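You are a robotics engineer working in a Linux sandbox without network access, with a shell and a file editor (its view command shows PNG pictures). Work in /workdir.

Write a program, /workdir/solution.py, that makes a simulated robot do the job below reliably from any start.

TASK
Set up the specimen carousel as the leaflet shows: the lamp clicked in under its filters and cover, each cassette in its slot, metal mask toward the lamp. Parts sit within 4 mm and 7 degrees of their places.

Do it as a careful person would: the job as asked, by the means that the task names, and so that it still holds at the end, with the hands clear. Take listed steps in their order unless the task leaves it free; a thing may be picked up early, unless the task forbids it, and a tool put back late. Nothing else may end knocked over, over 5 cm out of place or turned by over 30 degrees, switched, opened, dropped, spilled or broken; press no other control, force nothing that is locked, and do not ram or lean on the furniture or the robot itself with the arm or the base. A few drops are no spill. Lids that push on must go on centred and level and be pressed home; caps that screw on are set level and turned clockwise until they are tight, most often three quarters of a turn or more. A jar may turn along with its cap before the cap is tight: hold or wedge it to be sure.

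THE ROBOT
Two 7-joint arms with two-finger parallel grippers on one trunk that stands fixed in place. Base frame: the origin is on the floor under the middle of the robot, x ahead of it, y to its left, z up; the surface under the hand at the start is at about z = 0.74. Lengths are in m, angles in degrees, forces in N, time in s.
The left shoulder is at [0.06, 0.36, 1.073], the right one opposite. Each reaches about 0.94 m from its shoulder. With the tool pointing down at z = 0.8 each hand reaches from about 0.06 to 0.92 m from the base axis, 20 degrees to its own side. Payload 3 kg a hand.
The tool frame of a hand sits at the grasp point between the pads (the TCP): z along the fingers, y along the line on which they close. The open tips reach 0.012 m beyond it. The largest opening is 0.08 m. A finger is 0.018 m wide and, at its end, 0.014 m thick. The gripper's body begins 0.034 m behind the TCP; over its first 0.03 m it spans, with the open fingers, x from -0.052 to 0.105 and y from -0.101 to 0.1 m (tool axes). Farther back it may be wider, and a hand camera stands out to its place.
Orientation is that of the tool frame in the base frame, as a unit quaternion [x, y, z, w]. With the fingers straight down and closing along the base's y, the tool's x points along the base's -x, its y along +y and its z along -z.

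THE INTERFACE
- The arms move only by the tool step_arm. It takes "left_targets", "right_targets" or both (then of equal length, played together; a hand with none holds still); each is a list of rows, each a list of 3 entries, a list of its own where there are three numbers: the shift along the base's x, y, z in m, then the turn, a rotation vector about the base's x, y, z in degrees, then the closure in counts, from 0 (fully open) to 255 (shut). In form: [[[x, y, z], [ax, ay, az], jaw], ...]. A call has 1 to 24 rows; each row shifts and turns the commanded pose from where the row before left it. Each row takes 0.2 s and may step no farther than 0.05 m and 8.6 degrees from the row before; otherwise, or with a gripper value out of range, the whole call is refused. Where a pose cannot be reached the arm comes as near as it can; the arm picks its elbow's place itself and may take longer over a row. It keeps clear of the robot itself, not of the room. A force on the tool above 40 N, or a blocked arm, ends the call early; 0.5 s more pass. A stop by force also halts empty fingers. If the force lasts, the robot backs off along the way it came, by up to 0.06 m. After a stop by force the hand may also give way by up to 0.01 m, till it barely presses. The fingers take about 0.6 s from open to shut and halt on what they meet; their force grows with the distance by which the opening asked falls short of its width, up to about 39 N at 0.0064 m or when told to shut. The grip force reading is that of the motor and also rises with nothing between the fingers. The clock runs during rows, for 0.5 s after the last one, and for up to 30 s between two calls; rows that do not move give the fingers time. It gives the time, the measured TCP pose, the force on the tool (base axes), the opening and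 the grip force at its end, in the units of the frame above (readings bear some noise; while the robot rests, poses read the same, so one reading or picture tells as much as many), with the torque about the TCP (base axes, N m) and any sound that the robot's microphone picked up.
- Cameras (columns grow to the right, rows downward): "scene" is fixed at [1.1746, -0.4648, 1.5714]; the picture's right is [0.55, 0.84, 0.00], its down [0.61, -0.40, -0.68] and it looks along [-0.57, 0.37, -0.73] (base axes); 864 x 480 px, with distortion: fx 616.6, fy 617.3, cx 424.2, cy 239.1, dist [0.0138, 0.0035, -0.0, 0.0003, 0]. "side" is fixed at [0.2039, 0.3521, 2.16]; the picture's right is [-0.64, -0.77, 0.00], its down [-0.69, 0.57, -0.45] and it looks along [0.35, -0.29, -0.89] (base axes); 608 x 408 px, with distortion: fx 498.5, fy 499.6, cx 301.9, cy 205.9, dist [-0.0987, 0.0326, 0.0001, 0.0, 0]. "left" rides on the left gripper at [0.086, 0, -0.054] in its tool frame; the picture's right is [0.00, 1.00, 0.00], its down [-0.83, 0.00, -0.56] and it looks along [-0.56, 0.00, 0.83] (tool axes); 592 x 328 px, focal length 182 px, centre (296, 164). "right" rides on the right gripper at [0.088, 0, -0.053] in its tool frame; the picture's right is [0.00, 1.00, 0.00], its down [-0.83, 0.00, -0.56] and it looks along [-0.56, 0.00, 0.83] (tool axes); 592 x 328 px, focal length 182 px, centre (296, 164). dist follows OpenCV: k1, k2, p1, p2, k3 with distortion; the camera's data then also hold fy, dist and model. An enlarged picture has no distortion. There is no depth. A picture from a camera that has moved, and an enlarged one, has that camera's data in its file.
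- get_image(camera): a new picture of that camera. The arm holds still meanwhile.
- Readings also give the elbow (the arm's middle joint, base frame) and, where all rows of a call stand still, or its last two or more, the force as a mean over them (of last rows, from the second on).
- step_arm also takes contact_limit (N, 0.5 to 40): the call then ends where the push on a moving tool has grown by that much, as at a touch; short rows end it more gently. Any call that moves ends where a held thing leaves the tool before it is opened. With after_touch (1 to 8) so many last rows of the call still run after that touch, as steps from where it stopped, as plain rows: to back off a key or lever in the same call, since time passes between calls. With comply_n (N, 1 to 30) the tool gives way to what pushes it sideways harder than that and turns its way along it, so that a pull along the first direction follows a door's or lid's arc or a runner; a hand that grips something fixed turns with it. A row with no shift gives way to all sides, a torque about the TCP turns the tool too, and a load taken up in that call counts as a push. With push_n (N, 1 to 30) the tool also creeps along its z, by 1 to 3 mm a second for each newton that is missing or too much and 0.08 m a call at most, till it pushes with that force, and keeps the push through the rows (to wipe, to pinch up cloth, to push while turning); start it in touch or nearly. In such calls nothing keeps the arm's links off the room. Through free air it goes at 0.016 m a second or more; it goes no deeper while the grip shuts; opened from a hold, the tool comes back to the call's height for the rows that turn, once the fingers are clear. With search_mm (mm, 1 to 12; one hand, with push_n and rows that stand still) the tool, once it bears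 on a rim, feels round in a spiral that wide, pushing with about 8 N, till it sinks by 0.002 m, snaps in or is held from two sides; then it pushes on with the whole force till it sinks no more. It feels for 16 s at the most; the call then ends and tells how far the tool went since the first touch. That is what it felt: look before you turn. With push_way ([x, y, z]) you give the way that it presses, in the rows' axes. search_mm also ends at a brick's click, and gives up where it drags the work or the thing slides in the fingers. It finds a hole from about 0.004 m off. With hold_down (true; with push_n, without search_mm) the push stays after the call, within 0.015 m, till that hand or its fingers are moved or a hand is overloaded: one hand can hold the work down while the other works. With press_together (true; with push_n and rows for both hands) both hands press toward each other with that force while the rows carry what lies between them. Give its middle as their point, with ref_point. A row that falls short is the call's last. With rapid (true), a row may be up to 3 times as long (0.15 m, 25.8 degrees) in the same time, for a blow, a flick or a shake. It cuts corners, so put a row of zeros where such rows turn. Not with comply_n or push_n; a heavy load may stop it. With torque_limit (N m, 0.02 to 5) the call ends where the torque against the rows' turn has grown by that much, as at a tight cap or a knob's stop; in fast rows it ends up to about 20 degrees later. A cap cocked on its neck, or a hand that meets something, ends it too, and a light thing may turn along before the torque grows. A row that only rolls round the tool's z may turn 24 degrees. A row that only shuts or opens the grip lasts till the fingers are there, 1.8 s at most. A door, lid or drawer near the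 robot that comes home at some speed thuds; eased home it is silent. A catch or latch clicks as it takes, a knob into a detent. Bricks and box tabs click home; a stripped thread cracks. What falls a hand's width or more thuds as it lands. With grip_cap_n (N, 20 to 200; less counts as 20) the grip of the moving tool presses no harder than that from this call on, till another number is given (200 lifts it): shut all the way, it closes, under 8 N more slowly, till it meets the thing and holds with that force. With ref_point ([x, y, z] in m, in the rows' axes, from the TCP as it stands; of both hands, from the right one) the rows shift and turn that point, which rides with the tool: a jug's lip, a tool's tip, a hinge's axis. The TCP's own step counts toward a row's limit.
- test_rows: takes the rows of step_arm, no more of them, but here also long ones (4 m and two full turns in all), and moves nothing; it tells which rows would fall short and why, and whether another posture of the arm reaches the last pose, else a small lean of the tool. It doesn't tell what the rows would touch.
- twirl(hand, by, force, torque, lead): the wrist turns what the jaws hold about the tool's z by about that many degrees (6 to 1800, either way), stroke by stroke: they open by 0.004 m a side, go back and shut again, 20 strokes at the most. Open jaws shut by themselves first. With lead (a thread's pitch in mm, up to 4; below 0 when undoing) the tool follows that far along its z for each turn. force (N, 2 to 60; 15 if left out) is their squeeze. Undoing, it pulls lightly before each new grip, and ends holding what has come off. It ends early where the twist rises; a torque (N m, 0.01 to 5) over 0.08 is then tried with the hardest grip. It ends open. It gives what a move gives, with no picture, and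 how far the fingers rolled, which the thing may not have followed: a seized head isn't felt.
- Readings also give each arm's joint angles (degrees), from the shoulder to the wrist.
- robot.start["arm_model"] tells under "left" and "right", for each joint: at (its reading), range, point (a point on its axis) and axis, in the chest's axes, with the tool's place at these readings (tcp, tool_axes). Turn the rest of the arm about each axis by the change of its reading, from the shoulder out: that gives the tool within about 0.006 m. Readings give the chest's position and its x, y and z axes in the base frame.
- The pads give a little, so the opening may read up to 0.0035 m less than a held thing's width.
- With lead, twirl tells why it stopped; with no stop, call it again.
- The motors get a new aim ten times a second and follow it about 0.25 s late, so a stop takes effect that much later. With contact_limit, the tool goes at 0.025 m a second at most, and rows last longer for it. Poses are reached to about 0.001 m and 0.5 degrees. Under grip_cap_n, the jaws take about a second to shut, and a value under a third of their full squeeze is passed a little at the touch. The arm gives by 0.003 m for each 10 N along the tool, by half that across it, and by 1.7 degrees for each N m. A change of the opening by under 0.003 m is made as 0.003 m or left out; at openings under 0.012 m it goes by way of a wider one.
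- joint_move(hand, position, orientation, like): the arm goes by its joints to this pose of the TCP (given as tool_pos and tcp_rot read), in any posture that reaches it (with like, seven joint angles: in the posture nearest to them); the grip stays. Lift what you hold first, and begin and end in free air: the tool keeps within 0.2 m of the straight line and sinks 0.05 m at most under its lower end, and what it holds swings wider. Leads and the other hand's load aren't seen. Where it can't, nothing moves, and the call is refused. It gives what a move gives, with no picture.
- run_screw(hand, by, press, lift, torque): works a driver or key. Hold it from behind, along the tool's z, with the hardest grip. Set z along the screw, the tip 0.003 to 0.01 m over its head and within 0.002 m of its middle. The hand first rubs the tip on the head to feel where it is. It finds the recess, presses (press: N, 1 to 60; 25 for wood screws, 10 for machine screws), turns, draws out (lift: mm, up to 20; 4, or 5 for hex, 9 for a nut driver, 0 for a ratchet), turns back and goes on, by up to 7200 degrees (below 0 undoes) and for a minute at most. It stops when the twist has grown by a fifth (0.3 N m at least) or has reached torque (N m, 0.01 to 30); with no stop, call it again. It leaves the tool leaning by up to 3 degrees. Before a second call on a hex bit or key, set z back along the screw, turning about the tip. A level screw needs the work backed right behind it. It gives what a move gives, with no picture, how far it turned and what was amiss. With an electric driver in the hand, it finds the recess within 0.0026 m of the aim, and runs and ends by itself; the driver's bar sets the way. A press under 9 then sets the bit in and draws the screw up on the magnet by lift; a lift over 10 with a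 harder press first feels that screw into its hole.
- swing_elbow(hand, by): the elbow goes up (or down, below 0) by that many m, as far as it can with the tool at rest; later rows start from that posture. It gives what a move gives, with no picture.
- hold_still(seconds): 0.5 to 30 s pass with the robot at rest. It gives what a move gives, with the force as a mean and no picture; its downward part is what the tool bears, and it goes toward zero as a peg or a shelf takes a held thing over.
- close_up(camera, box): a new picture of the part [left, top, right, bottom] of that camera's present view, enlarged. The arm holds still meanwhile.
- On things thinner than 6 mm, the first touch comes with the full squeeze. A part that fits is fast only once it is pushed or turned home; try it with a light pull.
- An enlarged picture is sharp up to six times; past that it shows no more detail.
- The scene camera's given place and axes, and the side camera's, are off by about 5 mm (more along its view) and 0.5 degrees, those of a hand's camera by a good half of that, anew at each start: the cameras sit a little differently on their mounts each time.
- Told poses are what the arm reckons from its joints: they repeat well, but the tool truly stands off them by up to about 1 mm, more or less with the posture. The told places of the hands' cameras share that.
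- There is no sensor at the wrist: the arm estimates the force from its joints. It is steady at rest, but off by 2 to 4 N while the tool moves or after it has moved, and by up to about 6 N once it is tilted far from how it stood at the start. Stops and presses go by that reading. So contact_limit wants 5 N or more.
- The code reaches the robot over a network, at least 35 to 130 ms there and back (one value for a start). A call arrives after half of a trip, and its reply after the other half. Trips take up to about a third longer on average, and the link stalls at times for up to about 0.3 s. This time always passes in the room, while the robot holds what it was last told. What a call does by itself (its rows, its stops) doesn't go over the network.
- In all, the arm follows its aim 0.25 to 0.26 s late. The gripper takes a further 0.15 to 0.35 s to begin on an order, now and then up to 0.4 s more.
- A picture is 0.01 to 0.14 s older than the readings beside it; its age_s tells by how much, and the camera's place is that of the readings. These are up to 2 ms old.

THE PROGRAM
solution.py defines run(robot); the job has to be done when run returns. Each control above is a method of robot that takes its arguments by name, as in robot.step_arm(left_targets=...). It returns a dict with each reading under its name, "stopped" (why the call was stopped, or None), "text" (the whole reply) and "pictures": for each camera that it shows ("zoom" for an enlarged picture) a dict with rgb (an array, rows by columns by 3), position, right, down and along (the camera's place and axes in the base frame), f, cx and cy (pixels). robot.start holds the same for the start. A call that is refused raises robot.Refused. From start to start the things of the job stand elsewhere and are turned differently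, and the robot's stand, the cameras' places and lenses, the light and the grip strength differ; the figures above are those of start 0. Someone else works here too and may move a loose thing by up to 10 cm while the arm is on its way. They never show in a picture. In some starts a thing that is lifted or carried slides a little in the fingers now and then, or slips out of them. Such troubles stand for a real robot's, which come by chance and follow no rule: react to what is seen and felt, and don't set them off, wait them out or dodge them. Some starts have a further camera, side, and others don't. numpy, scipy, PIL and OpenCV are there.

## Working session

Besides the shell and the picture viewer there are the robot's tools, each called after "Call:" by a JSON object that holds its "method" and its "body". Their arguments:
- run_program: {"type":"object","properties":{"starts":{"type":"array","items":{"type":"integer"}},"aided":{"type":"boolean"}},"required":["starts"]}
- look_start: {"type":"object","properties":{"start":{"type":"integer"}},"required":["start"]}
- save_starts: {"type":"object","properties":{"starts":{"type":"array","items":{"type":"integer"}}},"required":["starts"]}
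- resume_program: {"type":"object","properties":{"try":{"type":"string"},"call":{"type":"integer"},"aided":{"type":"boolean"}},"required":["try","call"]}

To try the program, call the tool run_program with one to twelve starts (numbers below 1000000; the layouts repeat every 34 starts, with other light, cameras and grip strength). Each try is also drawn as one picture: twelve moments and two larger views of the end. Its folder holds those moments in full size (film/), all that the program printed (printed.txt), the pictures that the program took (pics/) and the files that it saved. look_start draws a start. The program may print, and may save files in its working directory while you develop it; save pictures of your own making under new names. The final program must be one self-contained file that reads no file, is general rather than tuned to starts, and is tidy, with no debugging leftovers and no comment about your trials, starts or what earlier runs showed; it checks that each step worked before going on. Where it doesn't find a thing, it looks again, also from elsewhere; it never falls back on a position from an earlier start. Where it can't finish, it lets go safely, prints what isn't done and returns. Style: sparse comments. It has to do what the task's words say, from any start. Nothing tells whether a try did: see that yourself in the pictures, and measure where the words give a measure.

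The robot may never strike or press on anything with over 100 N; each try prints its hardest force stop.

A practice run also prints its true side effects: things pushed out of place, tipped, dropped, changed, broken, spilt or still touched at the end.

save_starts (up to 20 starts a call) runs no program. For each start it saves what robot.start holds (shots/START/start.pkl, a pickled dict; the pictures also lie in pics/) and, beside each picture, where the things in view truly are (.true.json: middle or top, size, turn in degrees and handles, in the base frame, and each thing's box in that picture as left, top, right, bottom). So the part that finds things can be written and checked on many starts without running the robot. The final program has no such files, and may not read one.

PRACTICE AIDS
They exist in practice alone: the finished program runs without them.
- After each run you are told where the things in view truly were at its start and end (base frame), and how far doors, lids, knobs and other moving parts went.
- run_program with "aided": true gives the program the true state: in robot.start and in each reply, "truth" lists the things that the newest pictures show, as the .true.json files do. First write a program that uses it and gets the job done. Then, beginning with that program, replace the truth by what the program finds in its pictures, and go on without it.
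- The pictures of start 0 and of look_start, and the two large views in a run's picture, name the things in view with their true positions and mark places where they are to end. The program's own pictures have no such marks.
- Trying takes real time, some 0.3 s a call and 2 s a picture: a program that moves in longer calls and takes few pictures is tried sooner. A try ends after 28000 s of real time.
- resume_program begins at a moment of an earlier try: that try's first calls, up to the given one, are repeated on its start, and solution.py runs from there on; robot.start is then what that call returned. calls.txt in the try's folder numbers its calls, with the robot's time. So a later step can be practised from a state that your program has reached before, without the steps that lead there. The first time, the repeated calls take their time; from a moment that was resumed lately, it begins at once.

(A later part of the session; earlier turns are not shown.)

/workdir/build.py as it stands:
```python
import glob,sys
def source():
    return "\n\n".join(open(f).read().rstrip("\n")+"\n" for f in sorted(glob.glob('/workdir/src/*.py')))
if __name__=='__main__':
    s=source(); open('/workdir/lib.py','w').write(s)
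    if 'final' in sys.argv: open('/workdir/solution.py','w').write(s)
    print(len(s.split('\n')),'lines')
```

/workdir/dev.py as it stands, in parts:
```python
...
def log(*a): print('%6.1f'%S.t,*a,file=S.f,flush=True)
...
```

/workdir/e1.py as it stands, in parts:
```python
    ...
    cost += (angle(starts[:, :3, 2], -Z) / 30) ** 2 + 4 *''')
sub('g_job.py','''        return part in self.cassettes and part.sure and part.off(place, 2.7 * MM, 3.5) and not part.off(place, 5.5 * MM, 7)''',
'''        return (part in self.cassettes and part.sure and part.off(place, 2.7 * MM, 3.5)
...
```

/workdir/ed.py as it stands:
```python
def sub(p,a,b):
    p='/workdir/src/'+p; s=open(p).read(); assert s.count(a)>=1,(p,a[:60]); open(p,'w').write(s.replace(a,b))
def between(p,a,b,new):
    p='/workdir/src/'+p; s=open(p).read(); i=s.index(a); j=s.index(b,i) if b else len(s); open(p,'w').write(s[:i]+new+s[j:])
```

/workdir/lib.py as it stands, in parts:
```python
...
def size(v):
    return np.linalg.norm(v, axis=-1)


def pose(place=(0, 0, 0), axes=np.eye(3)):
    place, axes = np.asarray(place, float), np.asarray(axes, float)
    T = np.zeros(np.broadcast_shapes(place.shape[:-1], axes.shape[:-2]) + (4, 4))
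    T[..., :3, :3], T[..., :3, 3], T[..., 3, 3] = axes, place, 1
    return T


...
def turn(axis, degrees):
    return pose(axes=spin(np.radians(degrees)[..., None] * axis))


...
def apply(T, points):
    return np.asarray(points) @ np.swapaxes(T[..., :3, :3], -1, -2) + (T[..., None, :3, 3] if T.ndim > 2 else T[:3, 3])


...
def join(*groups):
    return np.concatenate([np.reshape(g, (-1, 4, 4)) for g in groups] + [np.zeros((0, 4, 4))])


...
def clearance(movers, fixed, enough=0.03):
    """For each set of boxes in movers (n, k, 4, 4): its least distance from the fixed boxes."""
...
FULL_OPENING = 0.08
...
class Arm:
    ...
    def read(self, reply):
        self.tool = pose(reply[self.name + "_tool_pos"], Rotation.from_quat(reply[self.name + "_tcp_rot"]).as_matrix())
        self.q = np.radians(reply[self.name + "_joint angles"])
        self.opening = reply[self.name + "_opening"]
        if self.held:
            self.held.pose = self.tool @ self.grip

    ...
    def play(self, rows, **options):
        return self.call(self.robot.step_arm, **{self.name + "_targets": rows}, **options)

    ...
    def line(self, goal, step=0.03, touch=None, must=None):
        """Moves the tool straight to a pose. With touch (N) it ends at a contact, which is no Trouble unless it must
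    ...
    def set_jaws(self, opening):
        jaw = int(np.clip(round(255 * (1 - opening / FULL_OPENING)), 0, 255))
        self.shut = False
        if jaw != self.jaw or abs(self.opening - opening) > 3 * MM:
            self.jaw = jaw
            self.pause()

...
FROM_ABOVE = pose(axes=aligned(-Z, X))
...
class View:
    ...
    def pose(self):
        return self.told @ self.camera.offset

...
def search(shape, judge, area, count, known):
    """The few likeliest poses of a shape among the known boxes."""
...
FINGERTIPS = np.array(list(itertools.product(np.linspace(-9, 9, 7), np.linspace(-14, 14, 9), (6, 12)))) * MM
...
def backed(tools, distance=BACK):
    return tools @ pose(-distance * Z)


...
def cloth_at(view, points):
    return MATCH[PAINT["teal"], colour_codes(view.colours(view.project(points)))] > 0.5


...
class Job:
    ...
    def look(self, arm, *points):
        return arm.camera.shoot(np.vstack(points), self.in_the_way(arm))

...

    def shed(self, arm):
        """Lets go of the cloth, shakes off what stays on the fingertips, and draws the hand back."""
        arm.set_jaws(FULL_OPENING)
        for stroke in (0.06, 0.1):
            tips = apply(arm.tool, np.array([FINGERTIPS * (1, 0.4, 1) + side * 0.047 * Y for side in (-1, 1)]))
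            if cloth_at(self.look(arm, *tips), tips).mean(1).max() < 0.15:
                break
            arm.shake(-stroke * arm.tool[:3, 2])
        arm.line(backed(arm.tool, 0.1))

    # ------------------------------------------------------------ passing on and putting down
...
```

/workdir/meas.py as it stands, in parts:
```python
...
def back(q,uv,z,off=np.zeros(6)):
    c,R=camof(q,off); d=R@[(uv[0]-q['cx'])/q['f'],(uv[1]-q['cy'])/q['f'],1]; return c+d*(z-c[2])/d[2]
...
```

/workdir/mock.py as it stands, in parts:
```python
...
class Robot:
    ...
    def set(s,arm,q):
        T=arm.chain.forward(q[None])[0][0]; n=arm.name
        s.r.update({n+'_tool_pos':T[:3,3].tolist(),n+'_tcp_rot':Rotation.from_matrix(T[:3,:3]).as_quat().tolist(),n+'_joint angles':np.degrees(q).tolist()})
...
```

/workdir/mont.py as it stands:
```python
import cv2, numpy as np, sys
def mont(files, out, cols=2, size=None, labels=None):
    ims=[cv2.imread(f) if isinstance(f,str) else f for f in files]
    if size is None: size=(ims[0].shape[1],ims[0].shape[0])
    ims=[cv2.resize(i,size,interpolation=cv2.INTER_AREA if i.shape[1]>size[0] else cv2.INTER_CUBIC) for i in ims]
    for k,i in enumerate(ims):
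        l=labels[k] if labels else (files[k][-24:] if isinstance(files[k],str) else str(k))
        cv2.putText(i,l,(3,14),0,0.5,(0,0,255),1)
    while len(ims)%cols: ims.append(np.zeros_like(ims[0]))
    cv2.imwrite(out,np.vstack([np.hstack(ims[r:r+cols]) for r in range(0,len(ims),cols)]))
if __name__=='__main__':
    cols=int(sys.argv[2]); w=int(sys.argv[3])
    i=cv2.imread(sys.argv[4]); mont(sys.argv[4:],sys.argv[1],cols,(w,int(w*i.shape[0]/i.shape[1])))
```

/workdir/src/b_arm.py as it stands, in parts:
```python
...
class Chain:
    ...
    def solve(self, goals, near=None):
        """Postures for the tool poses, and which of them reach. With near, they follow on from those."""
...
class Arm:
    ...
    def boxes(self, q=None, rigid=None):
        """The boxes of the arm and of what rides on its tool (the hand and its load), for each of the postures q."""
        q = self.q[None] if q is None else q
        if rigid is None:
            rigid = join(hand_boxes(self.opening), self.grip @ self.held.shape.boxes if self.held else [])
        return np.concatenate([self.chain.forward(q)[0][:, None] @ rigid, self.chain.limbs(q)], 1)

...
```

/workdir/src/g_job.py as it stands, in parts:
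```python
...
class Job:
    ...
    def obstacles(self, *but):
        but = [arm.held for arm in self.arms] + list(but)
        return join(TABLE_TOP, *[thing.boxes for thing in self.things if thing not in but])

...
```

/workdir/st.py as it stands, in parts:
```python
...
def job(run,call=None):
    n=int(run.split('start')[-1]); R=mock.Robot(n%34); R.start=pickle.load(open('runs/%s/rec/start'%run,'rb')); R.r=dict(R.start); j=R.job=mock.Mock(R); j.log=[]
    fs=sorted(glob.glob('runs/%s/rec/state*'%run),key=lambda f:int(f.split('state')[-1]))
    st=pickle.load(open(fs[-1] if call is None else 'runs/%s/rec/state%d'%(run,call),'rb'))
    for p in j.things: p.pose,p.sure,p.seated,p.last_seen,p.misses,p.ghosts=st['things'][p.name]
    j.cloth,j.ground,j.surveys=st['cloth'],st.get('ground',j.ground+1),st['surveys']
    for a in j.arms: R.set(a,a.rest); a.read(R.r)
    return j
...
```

View /workdir/v/a.png

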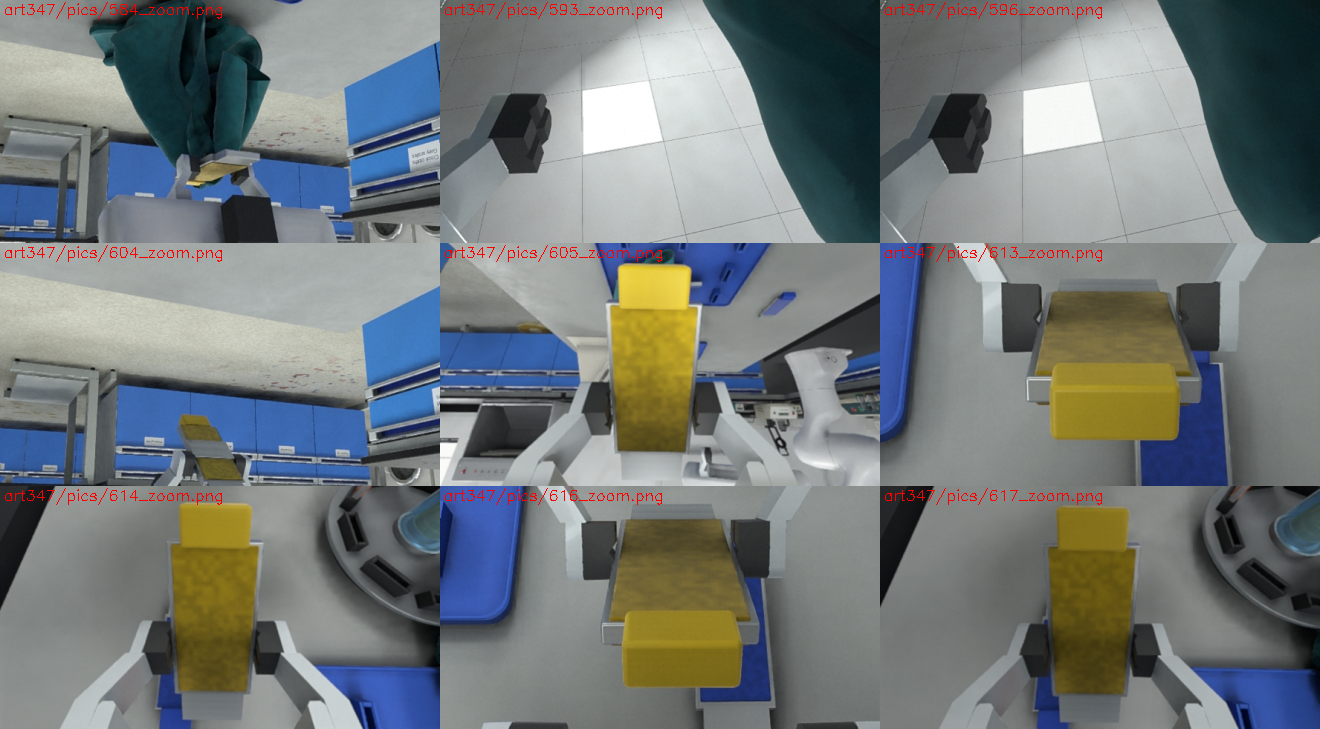

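```bash
cd /workdir && grep -n -A16 "def shake" src/b_arm.py; grep -n -A14 "def tug" src/b_arm.py; grep -n -A34 "def stripping_track" src/f_plan.py; for f in runs/05[0-6]_*/log.txt; do n=$(grep -c -E "shake (left|right)" $f); [ $n -gt 0 ] && echo $f $(grep -E "shake|trails_cloth" $f | awk '{printf "%s:%s%s ", $1, substr($2,1,2), substr($3,1,1)}'); done; grep -c . runs/056_start342/log.txt; grep -E "MOVE|trails|shake|!!|TROUBLE|caught" runs/056_start342/log.txt | cut -c1-100 | tail -40
```

```text
233:    def shake(self, stroke):
234-        count = int(np.ceil(size(stroke) / 0.149))
235-        rows = [[(way * stroke / count).tolist(), [0, 0, 0], self.jaw] for way in [1] * count + [-1] * count]
236-        self.check(self.play(rows * (12 // count), rapid=True))
237-
238-    def tug(self, way, force):
239-        """Keeps up a pull while twisting to and fro; whether something still resists it."""
240-        rows = [[[0, 0, 0], (8 * sense * way).tolist(), self.jaw] for sense in np.repeat([1, -1, -1, 1], 3)]
241-        reply = self.play(rows, push_n=force, push_way=way.tolist())
242-        self.check(reply)
243-        return np.dot(reply[self.name + "_ft_force"], way) < -6
244-
245-    def swing_to(self, q):
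246-        """Goes to a posture by the joints, in short legs, as a long joint move may take a way of its own."""
247-        for posture in np.linspace(self.q, q, int(np.abs(q - self.q).max() / np.radians(80)) + 2)[1:]:
248-            self.leg(posture)
249-
238:    def tug(self, way, force):
239-        """Keeps up a pull while twisting to and fro; whether something still resists it."""
240-        rows = [[[0, 0, 0], (8 * sense * way).tolist(), self.jaw] for sense in np.repeat([1, -1, -1, 1], 3)]
241-        reply = self.play(rows, push_n=force, push_way=way.tolist())
242-        self.check(reply)
243-        return np.dot(reply[self.name + "_ft_force"], way) < -6
244-
245-    def swing_to(self, q):
246-        """Goes to a posture by the joints, in short legs, as a long joint move may take a way of its own."""
247-        for posture in np.linspace(self.q, q, int(np.abs(q - self.q).max() / np.radians(80)) + 2)[1:]:
248-            self.leg(posture)
249-
250-    def leg(self, q):
251-        """One joint move; where that is refused, rows along the same way."""
252-        goal = self.chain.forward(q[None])[0][0]
205:def stripping_track(arm, low, end, stray, fixed):
206-    """How the other hand gets at what hangs from an end of a held part: this tool's pose, straying only so far from
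207-    over the given one, its pull from there, the other tool's pose, and the posture before that; or None."""
208-    helper, towards = arm.other, azimuth(low[:3, 3] - arm.other.chain.points[1])
209-    swing, slope, roll, drop = np.array(list(itertools.product(
210-        range(-30, 31, 10), (-15, 0, 15, 30), (0, 180), (0.035, 0.05, 0.065)))).T
211-    axes = turn(Z, towards + swing) @ turn(Y, slope - 90) @ FROM_ABOVE @ turn(Z, roll) @ pose(0.012 * Z)
212-    pull = 0.12 * unit((low @ arm.grip)[:3, :3] @ (arm.held.shape.middle - end) + 0.02 * Z)
213-    for nearer, up in itertools.product(np.arange(0, stray + MM, 0.04), (0.06, 0.1, 0.14, 0.17)):
214-        hang = pose(up * Z - nearer * heading(towards)) @ low
215-        q, reached = arm.chain.solve(pose(np.outer((0, 0.5, 1), pull)) @ hang, arm.q)
216-        tools = pose(apply(hang @ arm.grip, end) - drop[:, None] * Z) @ axes
217-        postures, cost = follow(helper, [tools, backed(tools, 0.1)], hand_boxes(FULL_OPENING),
218-                                join(fixed, arm.boxes(q)), 6 * MM)
219-        cost += 50 * drop + (np.abs(slope) + np.abs(swing)) / 30 + travel(helper, postures[:, -1])
220-        for k in np.argsort(cost)[:3 * reached.all()]:
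221-            if np.isfinite(cost[k]) and helper.route(postures[k, -1], join(fixed, arm.boxes(q[:1]))) is not None:
222-                return hang, pull, tools[k], postures[k, -1]
223-    return None
224-
225-
226-def resting_track(arm, spots, fixed):
227-    """Where a held part can be put down: the tool's pose there and the postures from there up; or None."""
228-    shape = arm.held.shape
229-    tools = join(turn(Z, np.arange(0, 360, 30))[:, None] @ shape.laid @ inverse(arm.grip))
230-    tools = tools[angle(tools[:, :3, 2], -Z) < 50]
231-    hand = hand_boxes(arm.width + 9 * MM)
232-    for some in np.array_split(spots, len(spots) // 6 + 1):
233-        at = join(pose(some)[:, None] @ tools)
234-        if not len(at):
235-            break
236-        at = raised(at, np.maximum(0, TABLE - apply(at, apply(hand[:6], CUBE).reshape(-1, 3))[..., 2].min(1))[:, None])
237-        postures, cost = follow(arm, [raised(at, 4 * MM), raised(at, BACK)], hand, fixed, 3 * MM)
238-        cost += travel(arm, postures[:, -1])
239-        if np.isfinite(cost.min()):
runs/054_start279/log.txt 697.4:trT 726.8:shl 738.9:trF 837.4:trF
runs/054_start308/log.txt 697.0:trT 738.9:shr 749.9:shr 761.0:shr 770.8:trT 809.2:shr 819.2:shr 828.5:shr 841.0:trT 879.4:shr 888.3:shr 898.1:shr 910.9:trT 995.4:trT 1008.5:shr 1024.6:trT 1035.0:shr 1046.5:trT 1057.1:shr 1069.1:trN
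runs/056_start342/log.txt 693.3:trT 743.5:shr 755.4:shr 767.2:trT 816.7:shr 827.1:shr 838.4:trT 891.2:trT 943.6:trT 989.8:shr 998.7:shr 1009.6:trT 1056.0:shr 1064.7:shr 1077.2:trT 1135.9:trT 1191.3:trT 1237.8:shr 1250.4:trT 1297.7:shr 1309.7:trT 1358.6:shr 1369.9:trT 1417.2:shr 1429.6:trT 1477.8:shr 1489.5:trT 1542.5:trT 1593.1:shr 1605.7:trT 1660.6:trT 1714.3:trT 1758.4:trF
runs/056_start347/log.txt 629.8:trT 657.9:shl 668.1:shl 679.7:trF
runs/056_start376/log.txt 694.4:trT 729.0:shr 740.0:shr 751.6:trT 792.0:trF
runs/056_start410/log.txt 801.1:trT 834.1:shr 845.0:shr 855.9:trT 881.2:shr 891.0:trT 947.4:trT 1001.7:trT 1047.2:shr 1056.9:trT 1093.9:trF
606
 743.5     shake right
 755.4     shake right
 767.2     trails_cloth True
 816.7     shake right
 827.1     shake right
 838.4     trails_cloth True
 891.2     trails_cloth True
 943.6     trails_cloth True
 989.8     shake right
 998.7     shake right
1009.6     trails_cloth True
1056.0     shake right
1064.7     shake right
1077.2     trails_cloth True
1085.5 !! the yellow cassette is caught in the cloth
1088.1 MOVE #827 yellow cassette []
1135.9     trails_cloth True
1191.3     trails_cloth True
1237.8     shake right
1250.4     trails_cloth True
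1297.7     shake right
1309.7     trails_cloth True
1358.6     shake right
1369.9     trails_cloth True
1417.2     shake right
1429.6     trails_cloth True
1477.8     shake right
1489.5     trails_cloth True
1497.4 !! the yellow cassette is caught in the cloth
1500.0 MOVE #1116 yellow cassette []
1542.5     trails_cloth True
1593.1     shake right
1605.7     trails_cloth True
1660.6     trails_cloth True
1714.3     trails_cloth True
1758.4     trails_cloth False
1820.7 MOVE #1349 teal cassette []
1919.4 MOVE #1441 pink cassette []
1991.7 MOVE #1490 blue cassette []
2090.6 !! The carousel is set up.
```

```bash
cd /workdir && grep -n -B2 -A32 "^def run" dev.py | cut -c1-200; grep -n -A22 "def restore\|def load_state" dev.py | cut -c1-200; sed -n 1,60p src/b_arm.py | grep -n "def \|self\.[a-z_]* =" | head -30; grep -n -A8 "def cloth_at" src/*.py
```

```text
135-        if e>3 or a>4.5: o.append('%s %.1fmm %ddeg'%(n,e,a))
136-    return 'OFF: '+', '.join(o) if o else 'ALL IN PLACE'
137:def run(robot,upto=None,state=None,cap=9,job=None):
138-    os.makedirs('rec',exist_ok=True); S.f=open('log.txt','w'); S.calls=0; t0=time.time(); robot=Spy(robot); S.troubles=[]; S.cap=cap; S.t0=S.t=robot.start.get('time',0)
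139-    if state:
140-        import re; first=pickle.load(open('/workdir/runs/%s/rec/start'%state[0],'rb')); robot.start={**first,**{k:v for k,v in robot.start.items() if k not in('pictures','arm_model')}}
141-    pickle.dump({k:v for k,v in robot.start.items()},open('rec/start','wb'))
142-    j=S.job=Job(robot)
143-    if state: restore(j,pickle.load(open('/workdir/runs/%s/rec/state%d'%state,'rb'))); j.begin=lambda:None
144-    if state:
145-        for a in j.arms: a.camera.mount=inverse(pose(first[a.name+'_tool_pos'],Rotation.from_quat(first[a.name+'_tcp_rot']).as_matrix()))@picture_pose(first['pictures'][a.name])
146-    if upto:
147-        i0=Job.install
148-        Job.install=lambda j,p:i0(j,p) if j.parts.index(p) in upto else None
149-    try: job(j,robot) if job else j.work()
150-    except (Trouble,Enough) as t: log('STOP',repr(t))
151-    except Exception: log(traceback.format_exc()); print('CRASH',traceback.format_exc(limit=-1)[-200:])
152-    if job: return
153-    S.cap=0; j.finish(); v=verdict(robot); log(v)
154-    print('sim %.0f real %.0f cpu %.0f troubles %d'%(S.t,time.time()-t0,time.process_time(),len(S.troubles)-1),v[:150])
155-pl0=Arm.play
156-def play(a,rows,**o):
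157-    t=a.tool; r=pl0(a,rows,**o)
158-    if 'push_n' in o and 'search_mm' not in o and a.held:
159-        g=a.robot.get_image(camera=a.name); c=[x for x in g.get('truth',[]) if 'cassette' in x['name']]
160-        s=apply(inverse(a.tool),np.array(min(c,key=lambda x:size(a.tool[:3,3]-x['centre']))['centre']))*1e3 if c else ''
161-        log('    tug',o['push_n'],'went %.0f'%(apart(t,a.tool)[0]*1e3),'F %.0f'%np.dot(r[a.name+'_ft_force'],o['push_way']),'in tool',s)
162-    if o.get('rapid'): log('    shake',a.name)
163-    return r
164-Arm.play=play
103:def restore(j,st):
104-    for p in j.things: p.pose,p.sure,p.seated,p.last_seen,p.misses,p.ghosts=st['things'][p.name]
105-    j.cloth,j.ground,j.surveys=st['cloth'],st.get('ground',j.ground),st['surveys']
106-    for a,x in zip(j.arms,st['arms']):
107-        a.jaw,a.shut,h,a.grip,a.width,a.camera.offset,a.camera.gain=x; a.taken=a.grip; a.held=next((p for p in j.parts if p.name==h),None)
108-g0=Arm.grasp
109-def grasp(a,w): r=g0(a,w); log('    grasp',a.name,'%.1f/%.1f'%(a.opening*1e3,w*1e3),r); return r
110-Arm.grasp=grasp
111-w0=lib.way_out
112-def way_out(a,f):
113-    r=w0(a,f)
114-    if r[1].any(): log('    way_out',r[0]*1e3,r[1]*1e3)
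115-    return r
116-lib.way_out=way_out
117-class Enough(BaseException): pass
118-def say(*a):
119-    log('!!',*a); S.troubles.append('%.0f %s'%(S.t,str(a[0])[4:52]))
120-    if S.cap and (len(S.troubles)>=S.cap or S.t>S.t0+2400): S.cap=0; raise Enough
121-lib.print=say
122-def verdict(robot):
123-    T={}
124-    for c in('scene','side'):
125-        try: robot.get_image(camera=c)
13:def fingers(opening, stroke=0):
20:def hand_boxes(opening):
27:    def __init__(self, model, chest):
28:        self.zero = np.radians(model["at"])
29:        self.low, self.high = np.radians(np.array(model["range"]) + [6, -6]).T
31:        self.points = apply(chest, model["point"])
32:        self.axes = unit(np.array(model["axis"]) @ chest[:3, :3].T)
33:        self.tool = chest @ pose(model["tcp"], aligned(model["tool_axes"][2], model["tool_axes"][0]))
34:        self.skew = np.array([np.cross(np.eye(3), a) for a in self.axes])
35:        self.shunned = []
37:    def forward(self, q):
48:    def solve(self, goals, near=None):
src/f_plan.py:258:def cloth_at(view, points):
src/f_plan.py-259-    return MATCH[PAINT["teal"], colour_codes(view.colours(view.project(points)))] > 0.5
src/f_plan.py-260-
src/f_plan.py-261-
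src/f_plan.py-262-def cloth_boxes(teal):
src/f_plan.py-263-    strips = []
src/f_plan.py-264-    for row, covered in zip(GRID / MM, cv2.morphologyEx(np.uint8(teal > 0.4), cv2.MORPH_OPEN, np.ones((5, 5)))):
src/f_plan.py-265-        for first, after in np.flatnonzero(np.diff(np.r_[0, covered, 0])).reshape(-1, 2):
src/f_plan.py-266-            strips.append(pose(row[0] * (MM, 0, MM)) @ box(5, (row[first, 1] - 5, row[after - 1, 1] + 5), (14, 40)))
```

```bash
cd /workdir && python3 - <<'EOF'
from ed import *
sub('g_job.py','''    def shed(self, arm):
        """Lets go of the cloth, shakes off what stays on the fingertips, and draws the hand back."""
        arm.set_jaws(FULL_OPENING)
        for stroke in (0.06, 0.1):
            tips = apply(arm.tool, np.array([FINGERTIPS * (1, 0.4, 1) + side * 0.047 * Y for side in (-1, 1)]))
            if cloth_at(self.look(arm, *tips), tips).mean(1).max() < 0.15:
                break
            arm.shake(-stroke * arm.tool[:3, 2])
        arm.line(backed(arm.tool, 0.1))
''','''    def draped(self, arm):
        """Whether the hand's camera sees cloth at its open fingertips."""
        tips = apply(arm.tool, np.array([FINGERTIPS * (1, 0.4, 1) + side * 0.047 * Y for side in (-1, 1)]))
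        return cloth_at(self.look(arm, *tips), tips).mean(1).max() > 0.15

    def shed(self, arm):
        """Lets go of the cloth, shakes off what stays on the fingertips, and draws the hand back."""
        there = arm.tool
        arm.set_jaws(FULL_OPENING)
        for strokes in ((0.06, 0.1), (0.145, 0.145), (0.2, 0.2)):
            arm.line(there)
            for stroke in strokes:
                if not self.draped(arm):
                    break
                arm.shake(-stroke * there[:3, 2])
            arm.line(backed(there, 0.1))
            if not self.draped(arm):
                break
''')
EOF
python3 build.py; grep -n -A22 "    def line" src/b_arm.py; cat > solution.py <<'EOF'
import sys; sys.path.insert(0,'/workdir')
import dev, cv2, time
from lib import *
def f(j,robot):
    a,b=j.arms; y=next(p for p in j.parts if p.name.startswith('yellow'))
    a.jaw=0; a.shut=False; n=[0]; t0=time.time()
    def rep(tag):
        d=j.draped(a); g=robot.get_image(camera='scene'); n[0]+=1
        cv2.imwrite('x%d.png'%n[0],g['pictures']['scene']['rgb'][...,::-1])
        dev.log(tag,d,np.round(a.tool[:3,3],3),np.round(a.tool[:3,2],2),[np.round(x['centre'],3) for x in g.get('truth',[]) if 'shirt' in x['name']],int(time.time()-t0)); return d
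    def row(v): return [[(v).tolist(),[0,0,0],0]]
    def shake(stroke):
        c=int(np.ceil(size(stroke)/0.149)); rows=[[(w*stroke/c).tolist(),[0,0,0],0] for w in [1]*c+[-1]*c]
        r=a.play(rows*(12//c),rapid=True); dev.log('stopped',r['stopped'])
    there=backed(a.tool,-0.1)
    if not rep('backed'): return
    a.line(there)
    for s in (0.145,0.145,0.2):
        shake(-s*there[:3,2])
        if not rep('axial %g'%s): break
    a.line(backed(there,0.1)); rep('end')
def run(robot): dev.run(robot,state=('056_start347',501),job=f)
EOF
```

```text
2405 lines
217:    def line(self, goal, step=0.03, touch=None, must=None):
218-        """Moves the tool straight to a pose. With touch (N) it ends at a contact, which is no Trouble unless it must
219-        get there."""
220-        for _ in range(2):
221-            shift, swing = (goal - self.tool)[:3, 3], untwist(goal @ inverse(self.tool))[3:]
222-            share = np.linspace(0, 1, int(max(size(shift) / step, np.degrees(size(swing)) / 7)) + 2)[:, None]
223-            tools = pose(self.tool[:3, 3] + share * shift, spin(share * swing) @ self.tool[:3, :3])
224-            reply = self.through(tools, **({"contact_limit": touch} if touch else {}))
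225-            if touch or reply["stopped"] or not differ(goal, self.tool, 3 * MM, 2):
226-                break
227-        self.check(reply, goal if must or not touch else None)
228-        return reply
229-
230-    def shift(self, by, **options):
231-        return self.line(pose(by) @ self.tool, **options)
232-
233-    def shake(self, stroke):
234-        count = int(np.ceil(size(stroke) / 0.149))
235-        rows = [[(way * stroke / count).tolist(), [0, 0, 0], self.jaw] for way in [1] * count + [-1] * count]
236-        self.check(self.play(rows * (12 // count), rapid=True))
237-
238-    def tug(self, way, force):
239-        """Keeps up a pull while twisting to and fro; whether something still resists it."""
```

Call:
{"method": "resume_program", "body": {"try": "056_start347", "call": 553, "aided": true}}

```text
start 347: the program ran to its end; ended at 715 s after 15 calls; force stops 0; side effects: gs tee was pushed out of place; lc yellow is still touched; picture: runs/057_start347/film.png
truly, at the start (base frame, m): specimen carousel middle [0.638, 0.089, 0.769], turned 12.0 degrees; panel cassette middle [0.772, -0.121, 0.759], turned 71.0 degrees; swatch cassette middle [0.776, -0.187, 0.754], turned 32.0 degrees; swatch cassette middle [0.562, -0.103, 0.764], turned -173.0 degrees; swatch cassette middle [0.662, -0.278, 0.757], turned 1.0 degrees; swatch cassette middle [0.59, -0.206, 0.751], turned -160.0 degrees; swatch cassette middle [0.483, -0.137, 0.752], turned 119.0 degrees; swatch cassette middle [0.669, -0.241, 0.76], turned -9.0 degrees; swatch cassette middle [0.643, -0.124, 0.757], turned -84.0 degrees; swatch cassette middle [0.538, -0.294, 0.754], turned -46.0 degrees; narrow filter middle [0.669, 0.345, 0.792], turned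 -111.0 degrees; wide filter middle [0.535, 0.386, 0.801], turned -87.0 degrees; lamp cover middle [0.716, 0.265, 0.759], turned 38.0 degrees; xenon lamp middle [0.639, 0.392, 0.791], turned -87.0 degrees; teal t-shirt middle [0.679, -0.396, 0.771], its own corners (two of the hem, then the upper outer ends) [[0.69, -0.428, 0.749], [0.697, -0.402, 0.741], [0.764, -0.337, 0.741], [0.579, -0.423, 0.742]], the middle of its top edge [0.661, -0.352, 0.742], 22% lying open; parts tray middle [0.635, -0.16, 0.75], turned -90.0 degrees
truly, at the end (base frame, m): specimen carousel middle [0.638, 0.089, 0.769], turned 12.0 degrees; panel cassette middle [0.677, 0.026, 0.83], turned -148.0 degrees; swatch cassette middle [0.71, 0.066, 0.83], turned -108.0 degrees; swatch cassette middle [0.708, 0.118, 0.83], turned -68.0 degrees; swatch cassette middle [0.618, -0.211, 1.101], turned 0.0 degrees; swatch cassette middle [0.623, 0.165, 0.83], turned 12.0 degrees; swatch cassette middle [0.578, 0.137, 0.83], turned 52.0 degrees; swatch cassette middle [0.39, -0.03, 0.746], turned 0.0 degrees; swatch cassette middle [0.641, -0.122, 0.756], turned -85.0 degrees; swatch cassette middle [0.539, -0.295, 0.753], turned -47.0 degrees; narrow filter middle [0.638, 0.091, 0.829], turned -132.0 degrees; wide filter middle [0.638, 0.09, 0.831], turned -101.0 degrees; lamp cover middle [0.638, 0.089, 0.893], turned 36.0 degrees; xenon lamp middle [0.638, 0.09, 0.83], turned -115.0 degrees; teal t-shirt middle [0.651, -0.318, 0.766], its own corners (two of the hem, then the upper outer ends) [[0.684, -0.411, 0.746], [0.7, -0.387, 0.741], [0.684, -0.226, 0.791], [0.571, -0.304, 0.741]], the middle of its top edge [0.668, -0.213, 0.773], 27% lying open; parts tray middle [0.632, -0.158, 0.75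], turned -91.0 degrees
```

```bash
cd /workdir; cat runs/057_start347/log.txt | cut -c1-200; python3 mont.py v/a.png 3 500 runs/057_start347/x*.png runs/057_start347/pics/*zoom.png
```

```text
 669.6 backed True [ 0.6 -0.2  0.9] [ 0.2 -1.   0. ] [array([ 0.7, -0.3,  0.8])] 15
 689.8     shake left
 689.8 stopped None
 689.8 axial 0.145 True [ 0.6 -0.3  0.9] [ 0.2 -1.  -0. ] [array([ 0.7, -0.3,  0.8])] 99
 704.6     shake left
 704.6 stopped None
 704.6 axial 0.145 True [ 0.6 -0.3  0.9] [ 0.2 -1.   0. ] [array([ 0.7, -0.3,  0.8])] 175
 713.0     shake left
 713.0 stopped None
 713.0 axial 0.2 False [ 0.6 -0.3  0.9] [ 0.2 -1.  -0. ] [array([ 0.7, -0.3,  0.8])] 224
 714.6 end False [ 0.6 -0.2  0.9] [ 0.2 -1.   0. ] [array([ 0.7, -0.3,  0.8])] 231
```

View /workdir/v/a.png

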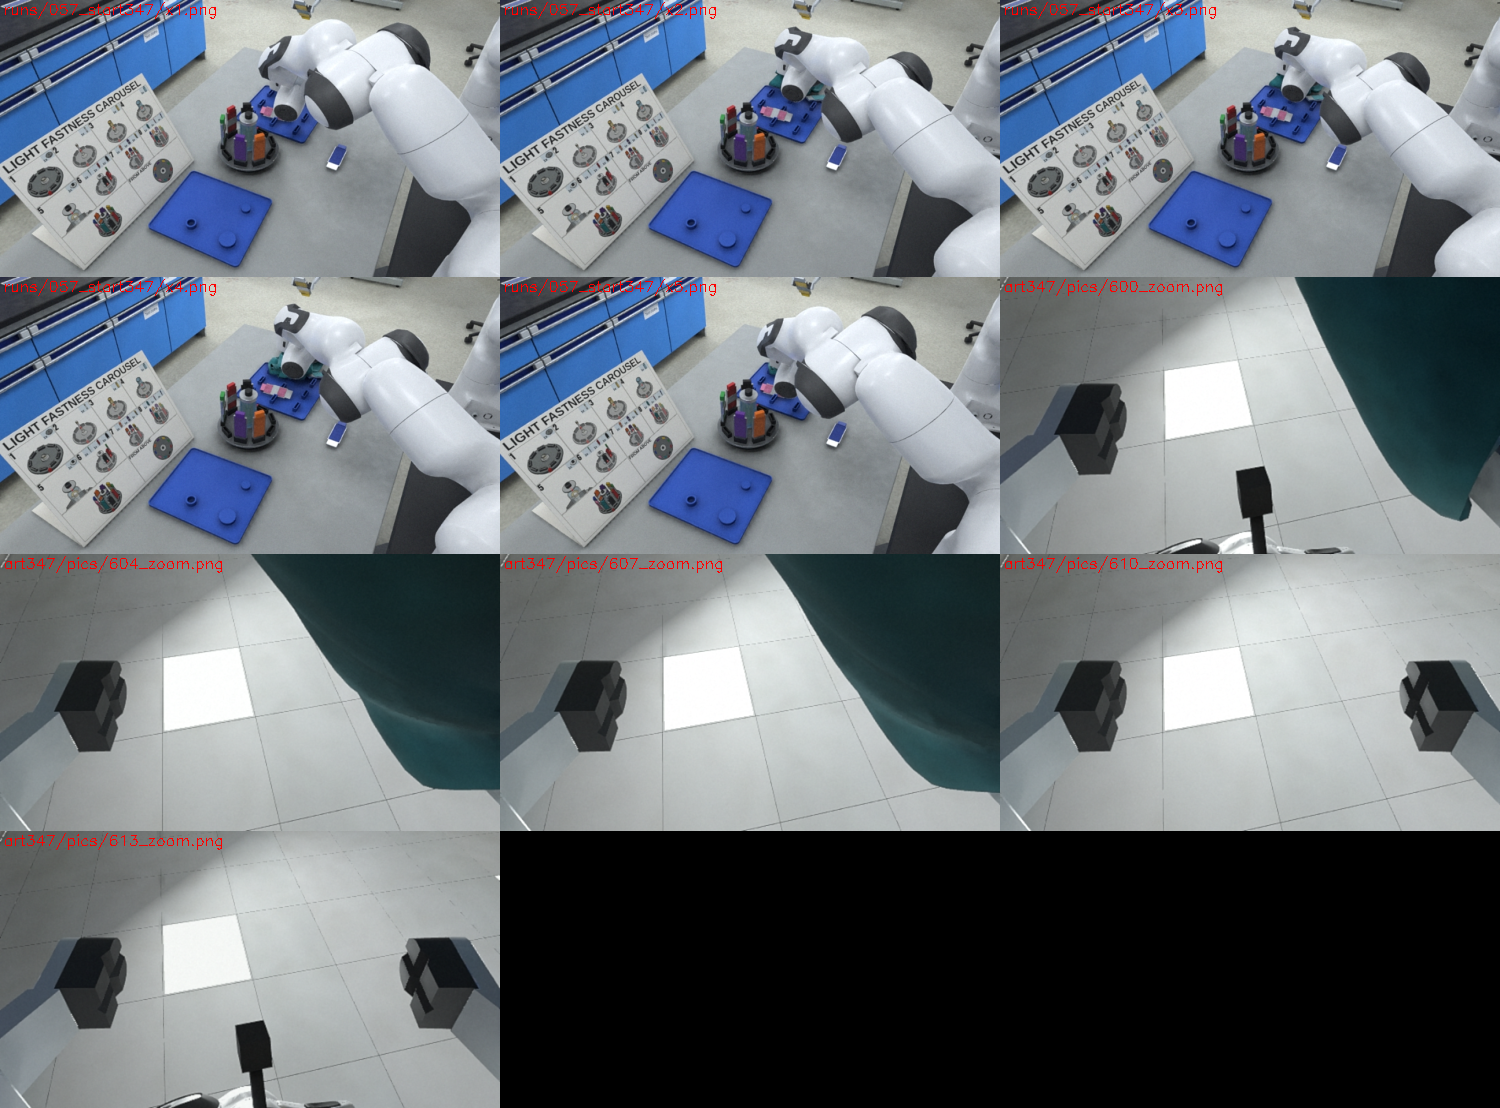

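```bash
cd /workdir && python3 - <<'EOF'
from ed import *
sub('g_job.py','''        for strokes in ((0.06, 0.1), (0.145, 0.145), (0.2, 0.2)):
            arm.line(there)
            for stroke in strokes:
''','''        q, reached = arm.chain.solve(join(backed(there, 0.15), backed(there, 0.2)), arm.q)
        longest = 0.2 if reached.all() and clearance(arm.boxes(q), self.obstacles()).min() > 0.01 else 0.1
        for strokes in ((0.06, 0.1), (longest, longest)):
            arm.line(there)
            for stroke in strokes:
''')
EOF
python3 build.py; sed -n 1,30p st.py; sed -n 1,25p mock.py | cut -c1-160; grep -n -A14 "    def boxes" src/b_arm.py; grep -n -A12 "^def clearance" src/*.py;  grep -n -A16 "    def solve" src/b_arm.py
```

```text
2407 lines
import glob,pickle,sys
import mock
from lib import *
np.set_printoptions(precision=2,suppress=True,linewidth=170)
def job(run,call=None):
    n=int(run.split('start')[-1]); R=mock.Robot(n%34); R.start=pickle.load(open('runs/%s/rec/start'%run,'rb')); R.r=dict(R.start); j=R.job=mock.Mock(R); j.log=[]
    fs=sorted(glob.glob('runs/%s/rec/state*'%run),key=lambda f:int(f.split('state')[-1]))
    st=pickle.load(open(fs[-1] if call is None else 'runs/%s/rec/state%d'%(run,call),'rb'))
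    for p in j.things: p.pose,p.sure,p.seated,p.last_seen,p.misses,p.ghosts=st['things'][p.name]
    j.cloth,j.ground,j.surveys=st['cloth'],st.get('ground',j.ground+1),st['surveys']
    for a in j.arms: R.set(a,a.rest); a.read(R.r)
    return j
def P(j,name): return next(p for p in j.things if p.name.startswith(name))
import sys,pickle,json,glob,time,os,traceback
import lib
from lib import *
np.set_printoptions(precision=3,suppress=True,linewidth=170)
def truth(s):
    Ts=[json.load(open(f)) for f in sorted(glob.glob('shots/%d/pics/*.true.json'%s))]
    Ts=[T if isinstance(T,list) else T.get('things',T) for T in Ts]; out=[]
    for T in sorted(Ts,key=lambda T:-sum('cassette' in t['name'] for t in T)):
        for t in T:
            if not any(t['centre']==u['centre'] for u in out): out.append(t)
    return out
class Robot:
    class Refused(Exception): pass
    def __init__(s,n):
        s.start=pickle.load(open('shots/%d/start.pkl'%n,'rb')); s.r=dict(s.start); s.t=0; s.calls=0; s.width=0; s.grasping=False
    def set(s,arm,q):
        T=arm.chain.forward(q[None])[0][0]; n=arm.name
        s.r.update({n+'_tool_pos':T[:3,3].tolist(),n+'_tcp_rot':Rotation.from_matrix(T[:3,:3]).as_quat().tolist(),n+'_joint angles':np.degrees(q).tolist()})
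    def reply(s): s.calls+=1; return dict(s.r,stopped=None,text='heard: snap')
    def step_arm(s,left_targets=None,right_targets=None,contact_limit=None,rapid=False,**k):
        arm=s.job.arms[0 if left_targets else 1]; rows=left_targets or right_targets; T=arm.tool.copy(); q=arm.q
        assert len(rows)<=24
        for sh,sw,j in rows:
            assert size(np.array(sh))<=0.05*(3 if rapid else 1) and size(np.array(sw))<=8.6
            T=pose(T[:3,3]+sh,spin(np.radians(sw))@T[:3,:3]); s.t+=max(0.2,size(np.array(sh))/0.025*bool(contact_limit))
133:    def boxes(self, q=None, rigid=None):
134-        """The boxes of the arm and of what rides on its tool (the hand and its load), for each of the postures q."""
135-        q = self.q[None] if q is None else q
136-        if rigid is None:
137-            rigid = join(hand_boxes(self.opening), self.grip @ self.held.shape.boxes if self.held else [])
138-        return np.concatenate([self.chain.forward(q)[0][:, None] @ rigid, self.chain.limbs(q)], 1)
139-
140-    def route(self, goal, fixed, count=12, margin=0.02):
141-        """Postures that lead to the goal by moves that are straight in the joints and stay clear; or None."""
142-        ends = np.array([self.q, goal])
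143-        tools = self.chain.forward(ends)[0]
144-        lifts = [pose(Z * up + X * back) @ tools for up, back in ((0.06, 0), (0.12, -0.03), (0.22, -0.08))]
145-        above, reached = self.chain.solve(join(*lifts), np.tile(ends, (3, 1)))
146-        rests = self.rest[None].repeat(2, 0)
147-        rests[:, 6] = ends[:, 6]
src/a_geometry.py:130:def clearance(movers, fixed, enough=0.03):
src/a_geometry.py-131-    """For each set of boxes in movers (n, k, 4, 4): its least distance from the fixed boxes."""
src/a_geometry.py-132-    least = np.full(len(movers), enough, float)
src/a_geometry.py-133-    span = np.abs(movers[..., :3, :3]).sum(-1) + enough
src/a_geometry.py-134-    low, high = movers[..., :3, 3] - span, movers[..., :3, 3] + span
src/a_geometry.py-135-    span = np.abs(fixed[:, :3, :3]).sum(-1)
src/a_geometry.py-136-    lows, highs = fixed[:, :3, 3] - span, fixed[:, :3, 3] + span
src/a_geometry.py-137-    near = (low.min(0, initial=9)[:, None] < highs) & (high.max(0, initial=-9)[:, None] > lows)
src/a_geometry.py-138-    k, m = np.nonzero(near.all(-1))
src/a_geometry.py-139-    n, pair = np.nonzero(((low[:, k] < highs[m]) & (high[:, k] > lows[m])).all(-1))
src/a_geometry.py-140-    np.minimum.at(least, n, gaps(movers[n, k[pair]], fixed[m[pair]]))
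src/a_geometry.py-141-    return least
src/a_geometry.py-142-
48:    def solve(self, goals, near=None):
49-        """Postures for the tool poses, and which of them reach. With near, they follow on from those."""
50-        if near is None:
51-            q = np.radians([0., 10, 0, 115, 0, 55, 0])[None].repeat(len(goals), 0)
52-            q[:, 0] = np.radians(azimuth(goals[:, :3, 3] - 0.2 * goals[:, :3, 2] - self.points[0])) * self.axes[0, 2]
53-        else:
54-            q = np.array(np.broadcast_to(near, (len(goals), 7)))
55-        free = np.ones_like(q)
56-        middle = (self.low[6] + self.high[6]) / 2
57-        for step in range(0 if near is None else 22, 40):
58-            tool, points, axes = self.forward(q)
59-            D = goals[:, :3, :3] @ np.swapaxes(tool[:, :3, :3], 1, 2)
60-            axis = (D - np.swapaxes(D, 1, 2))[:, [2, 0, 1], [1, 2, 0]]
61-            swing = unit(axis) * np.arctan2(size(axis), np.trace(D, axis1=1, axis2=2) - 1)[:, None]
62-            error = np.c_[goals[:, :3, 3] - tool[:, :3, 3], 0.3 * swing]
63-            if step == 0:
64-                q[:, 6] = (swing * axes[:, 6]).sum(1)
```

```bash
cd /workdir && cat > t_shed.py <<'EOF'
from st import *
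j=job('056_start347',501); a,b=j.arms; R=a.robot
for roll in (0,180):
    there=pose([0.62,-0.3,0.9])@turn(Z,-79)@turn(Y,-90)@FROM_ABOVE@turn(Z,roll)
    q,ok=a.chain.solve(there[None]); print(there[:3,2],ok)
    if not ok[0]: continue
    R.set(a,q[0]); a.read(R.r)
    seq=iter([True,True,True,True,False,False]); j.draped=lambda arm:next(seq)
    s0=a.shake; a.shake=lambda v:(print(' shake',v),s0(v))
    j.shed(a); print(a.tool[:3,3]); a.shake=s0
EOF
timeout 100 python3 t_shed.py 2>&1 | tail -20; python3 build.py final; awk 'length>120' solution.py | wc -l; python3 -m pyflakes solution.py 2>&1 | head; python3 - <<'EOF'
import re,ast
s=open('/workdir/solution.py').read()
t=ast.parse(s)
names=[n.name for n in ast.walk(t) if isinstance(n,(ast.FunctionDef,ast.ClassDef))]+[x.id for n in t.body if isinstance(n,ast.Assign) for tg in n.targets for x in ast.walk(tg) if isinstance(x,ast.Name)]
for n in names:
    if len(re.findall(r'\b'+n+r'\b',s))<2 and not n.startswith('__'): print('unused',n)
print([l for l in s.split('\n') if re.search(r'open\(|pickle|truth|workdir|start \d|layout|run \d|import',l)])
EOF
```

```text
[ 0.19 -0.98 -0.  ] [ True]
 shake [-0.01  0.06  0.  ]
 shake [-0.02  0.1   0.  ]
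 shake [-0.02  0.1   0.  ]
[ 0.6 -0.2  0.9]
[ 0.19 -0.98 -0.  ] [ True]
 shake [-0.01  0.06  0.  ]
 shake [-0.02  0.1   0.  ]
 shake [-0.02  0.1   0.  ]
[ 0.6 -0.2  0.9]
2407 lines
0
python3.13: No module named pyflakes
unused run
['import heapq', 'import itertools', 'import cv2', 'import numpy as np', 'from scipy.spatial.transform import Rotation']
```

```bash
cd /workdir && cp solution.py attic/solution_run058.py
python3 -c "
import random; r=random.Random(); s=r.sample(range(1000,100000),12); print(s,[x%34 for x in s])"
```

```text
[81093, 50001, 52945, 76022, 2808, 9821, 77792, 76820, 23120, 78568, 33968, 13029] [3, 21, 7, 32, 20, 29, 0, 14, 0, 28, 2, 7]
```

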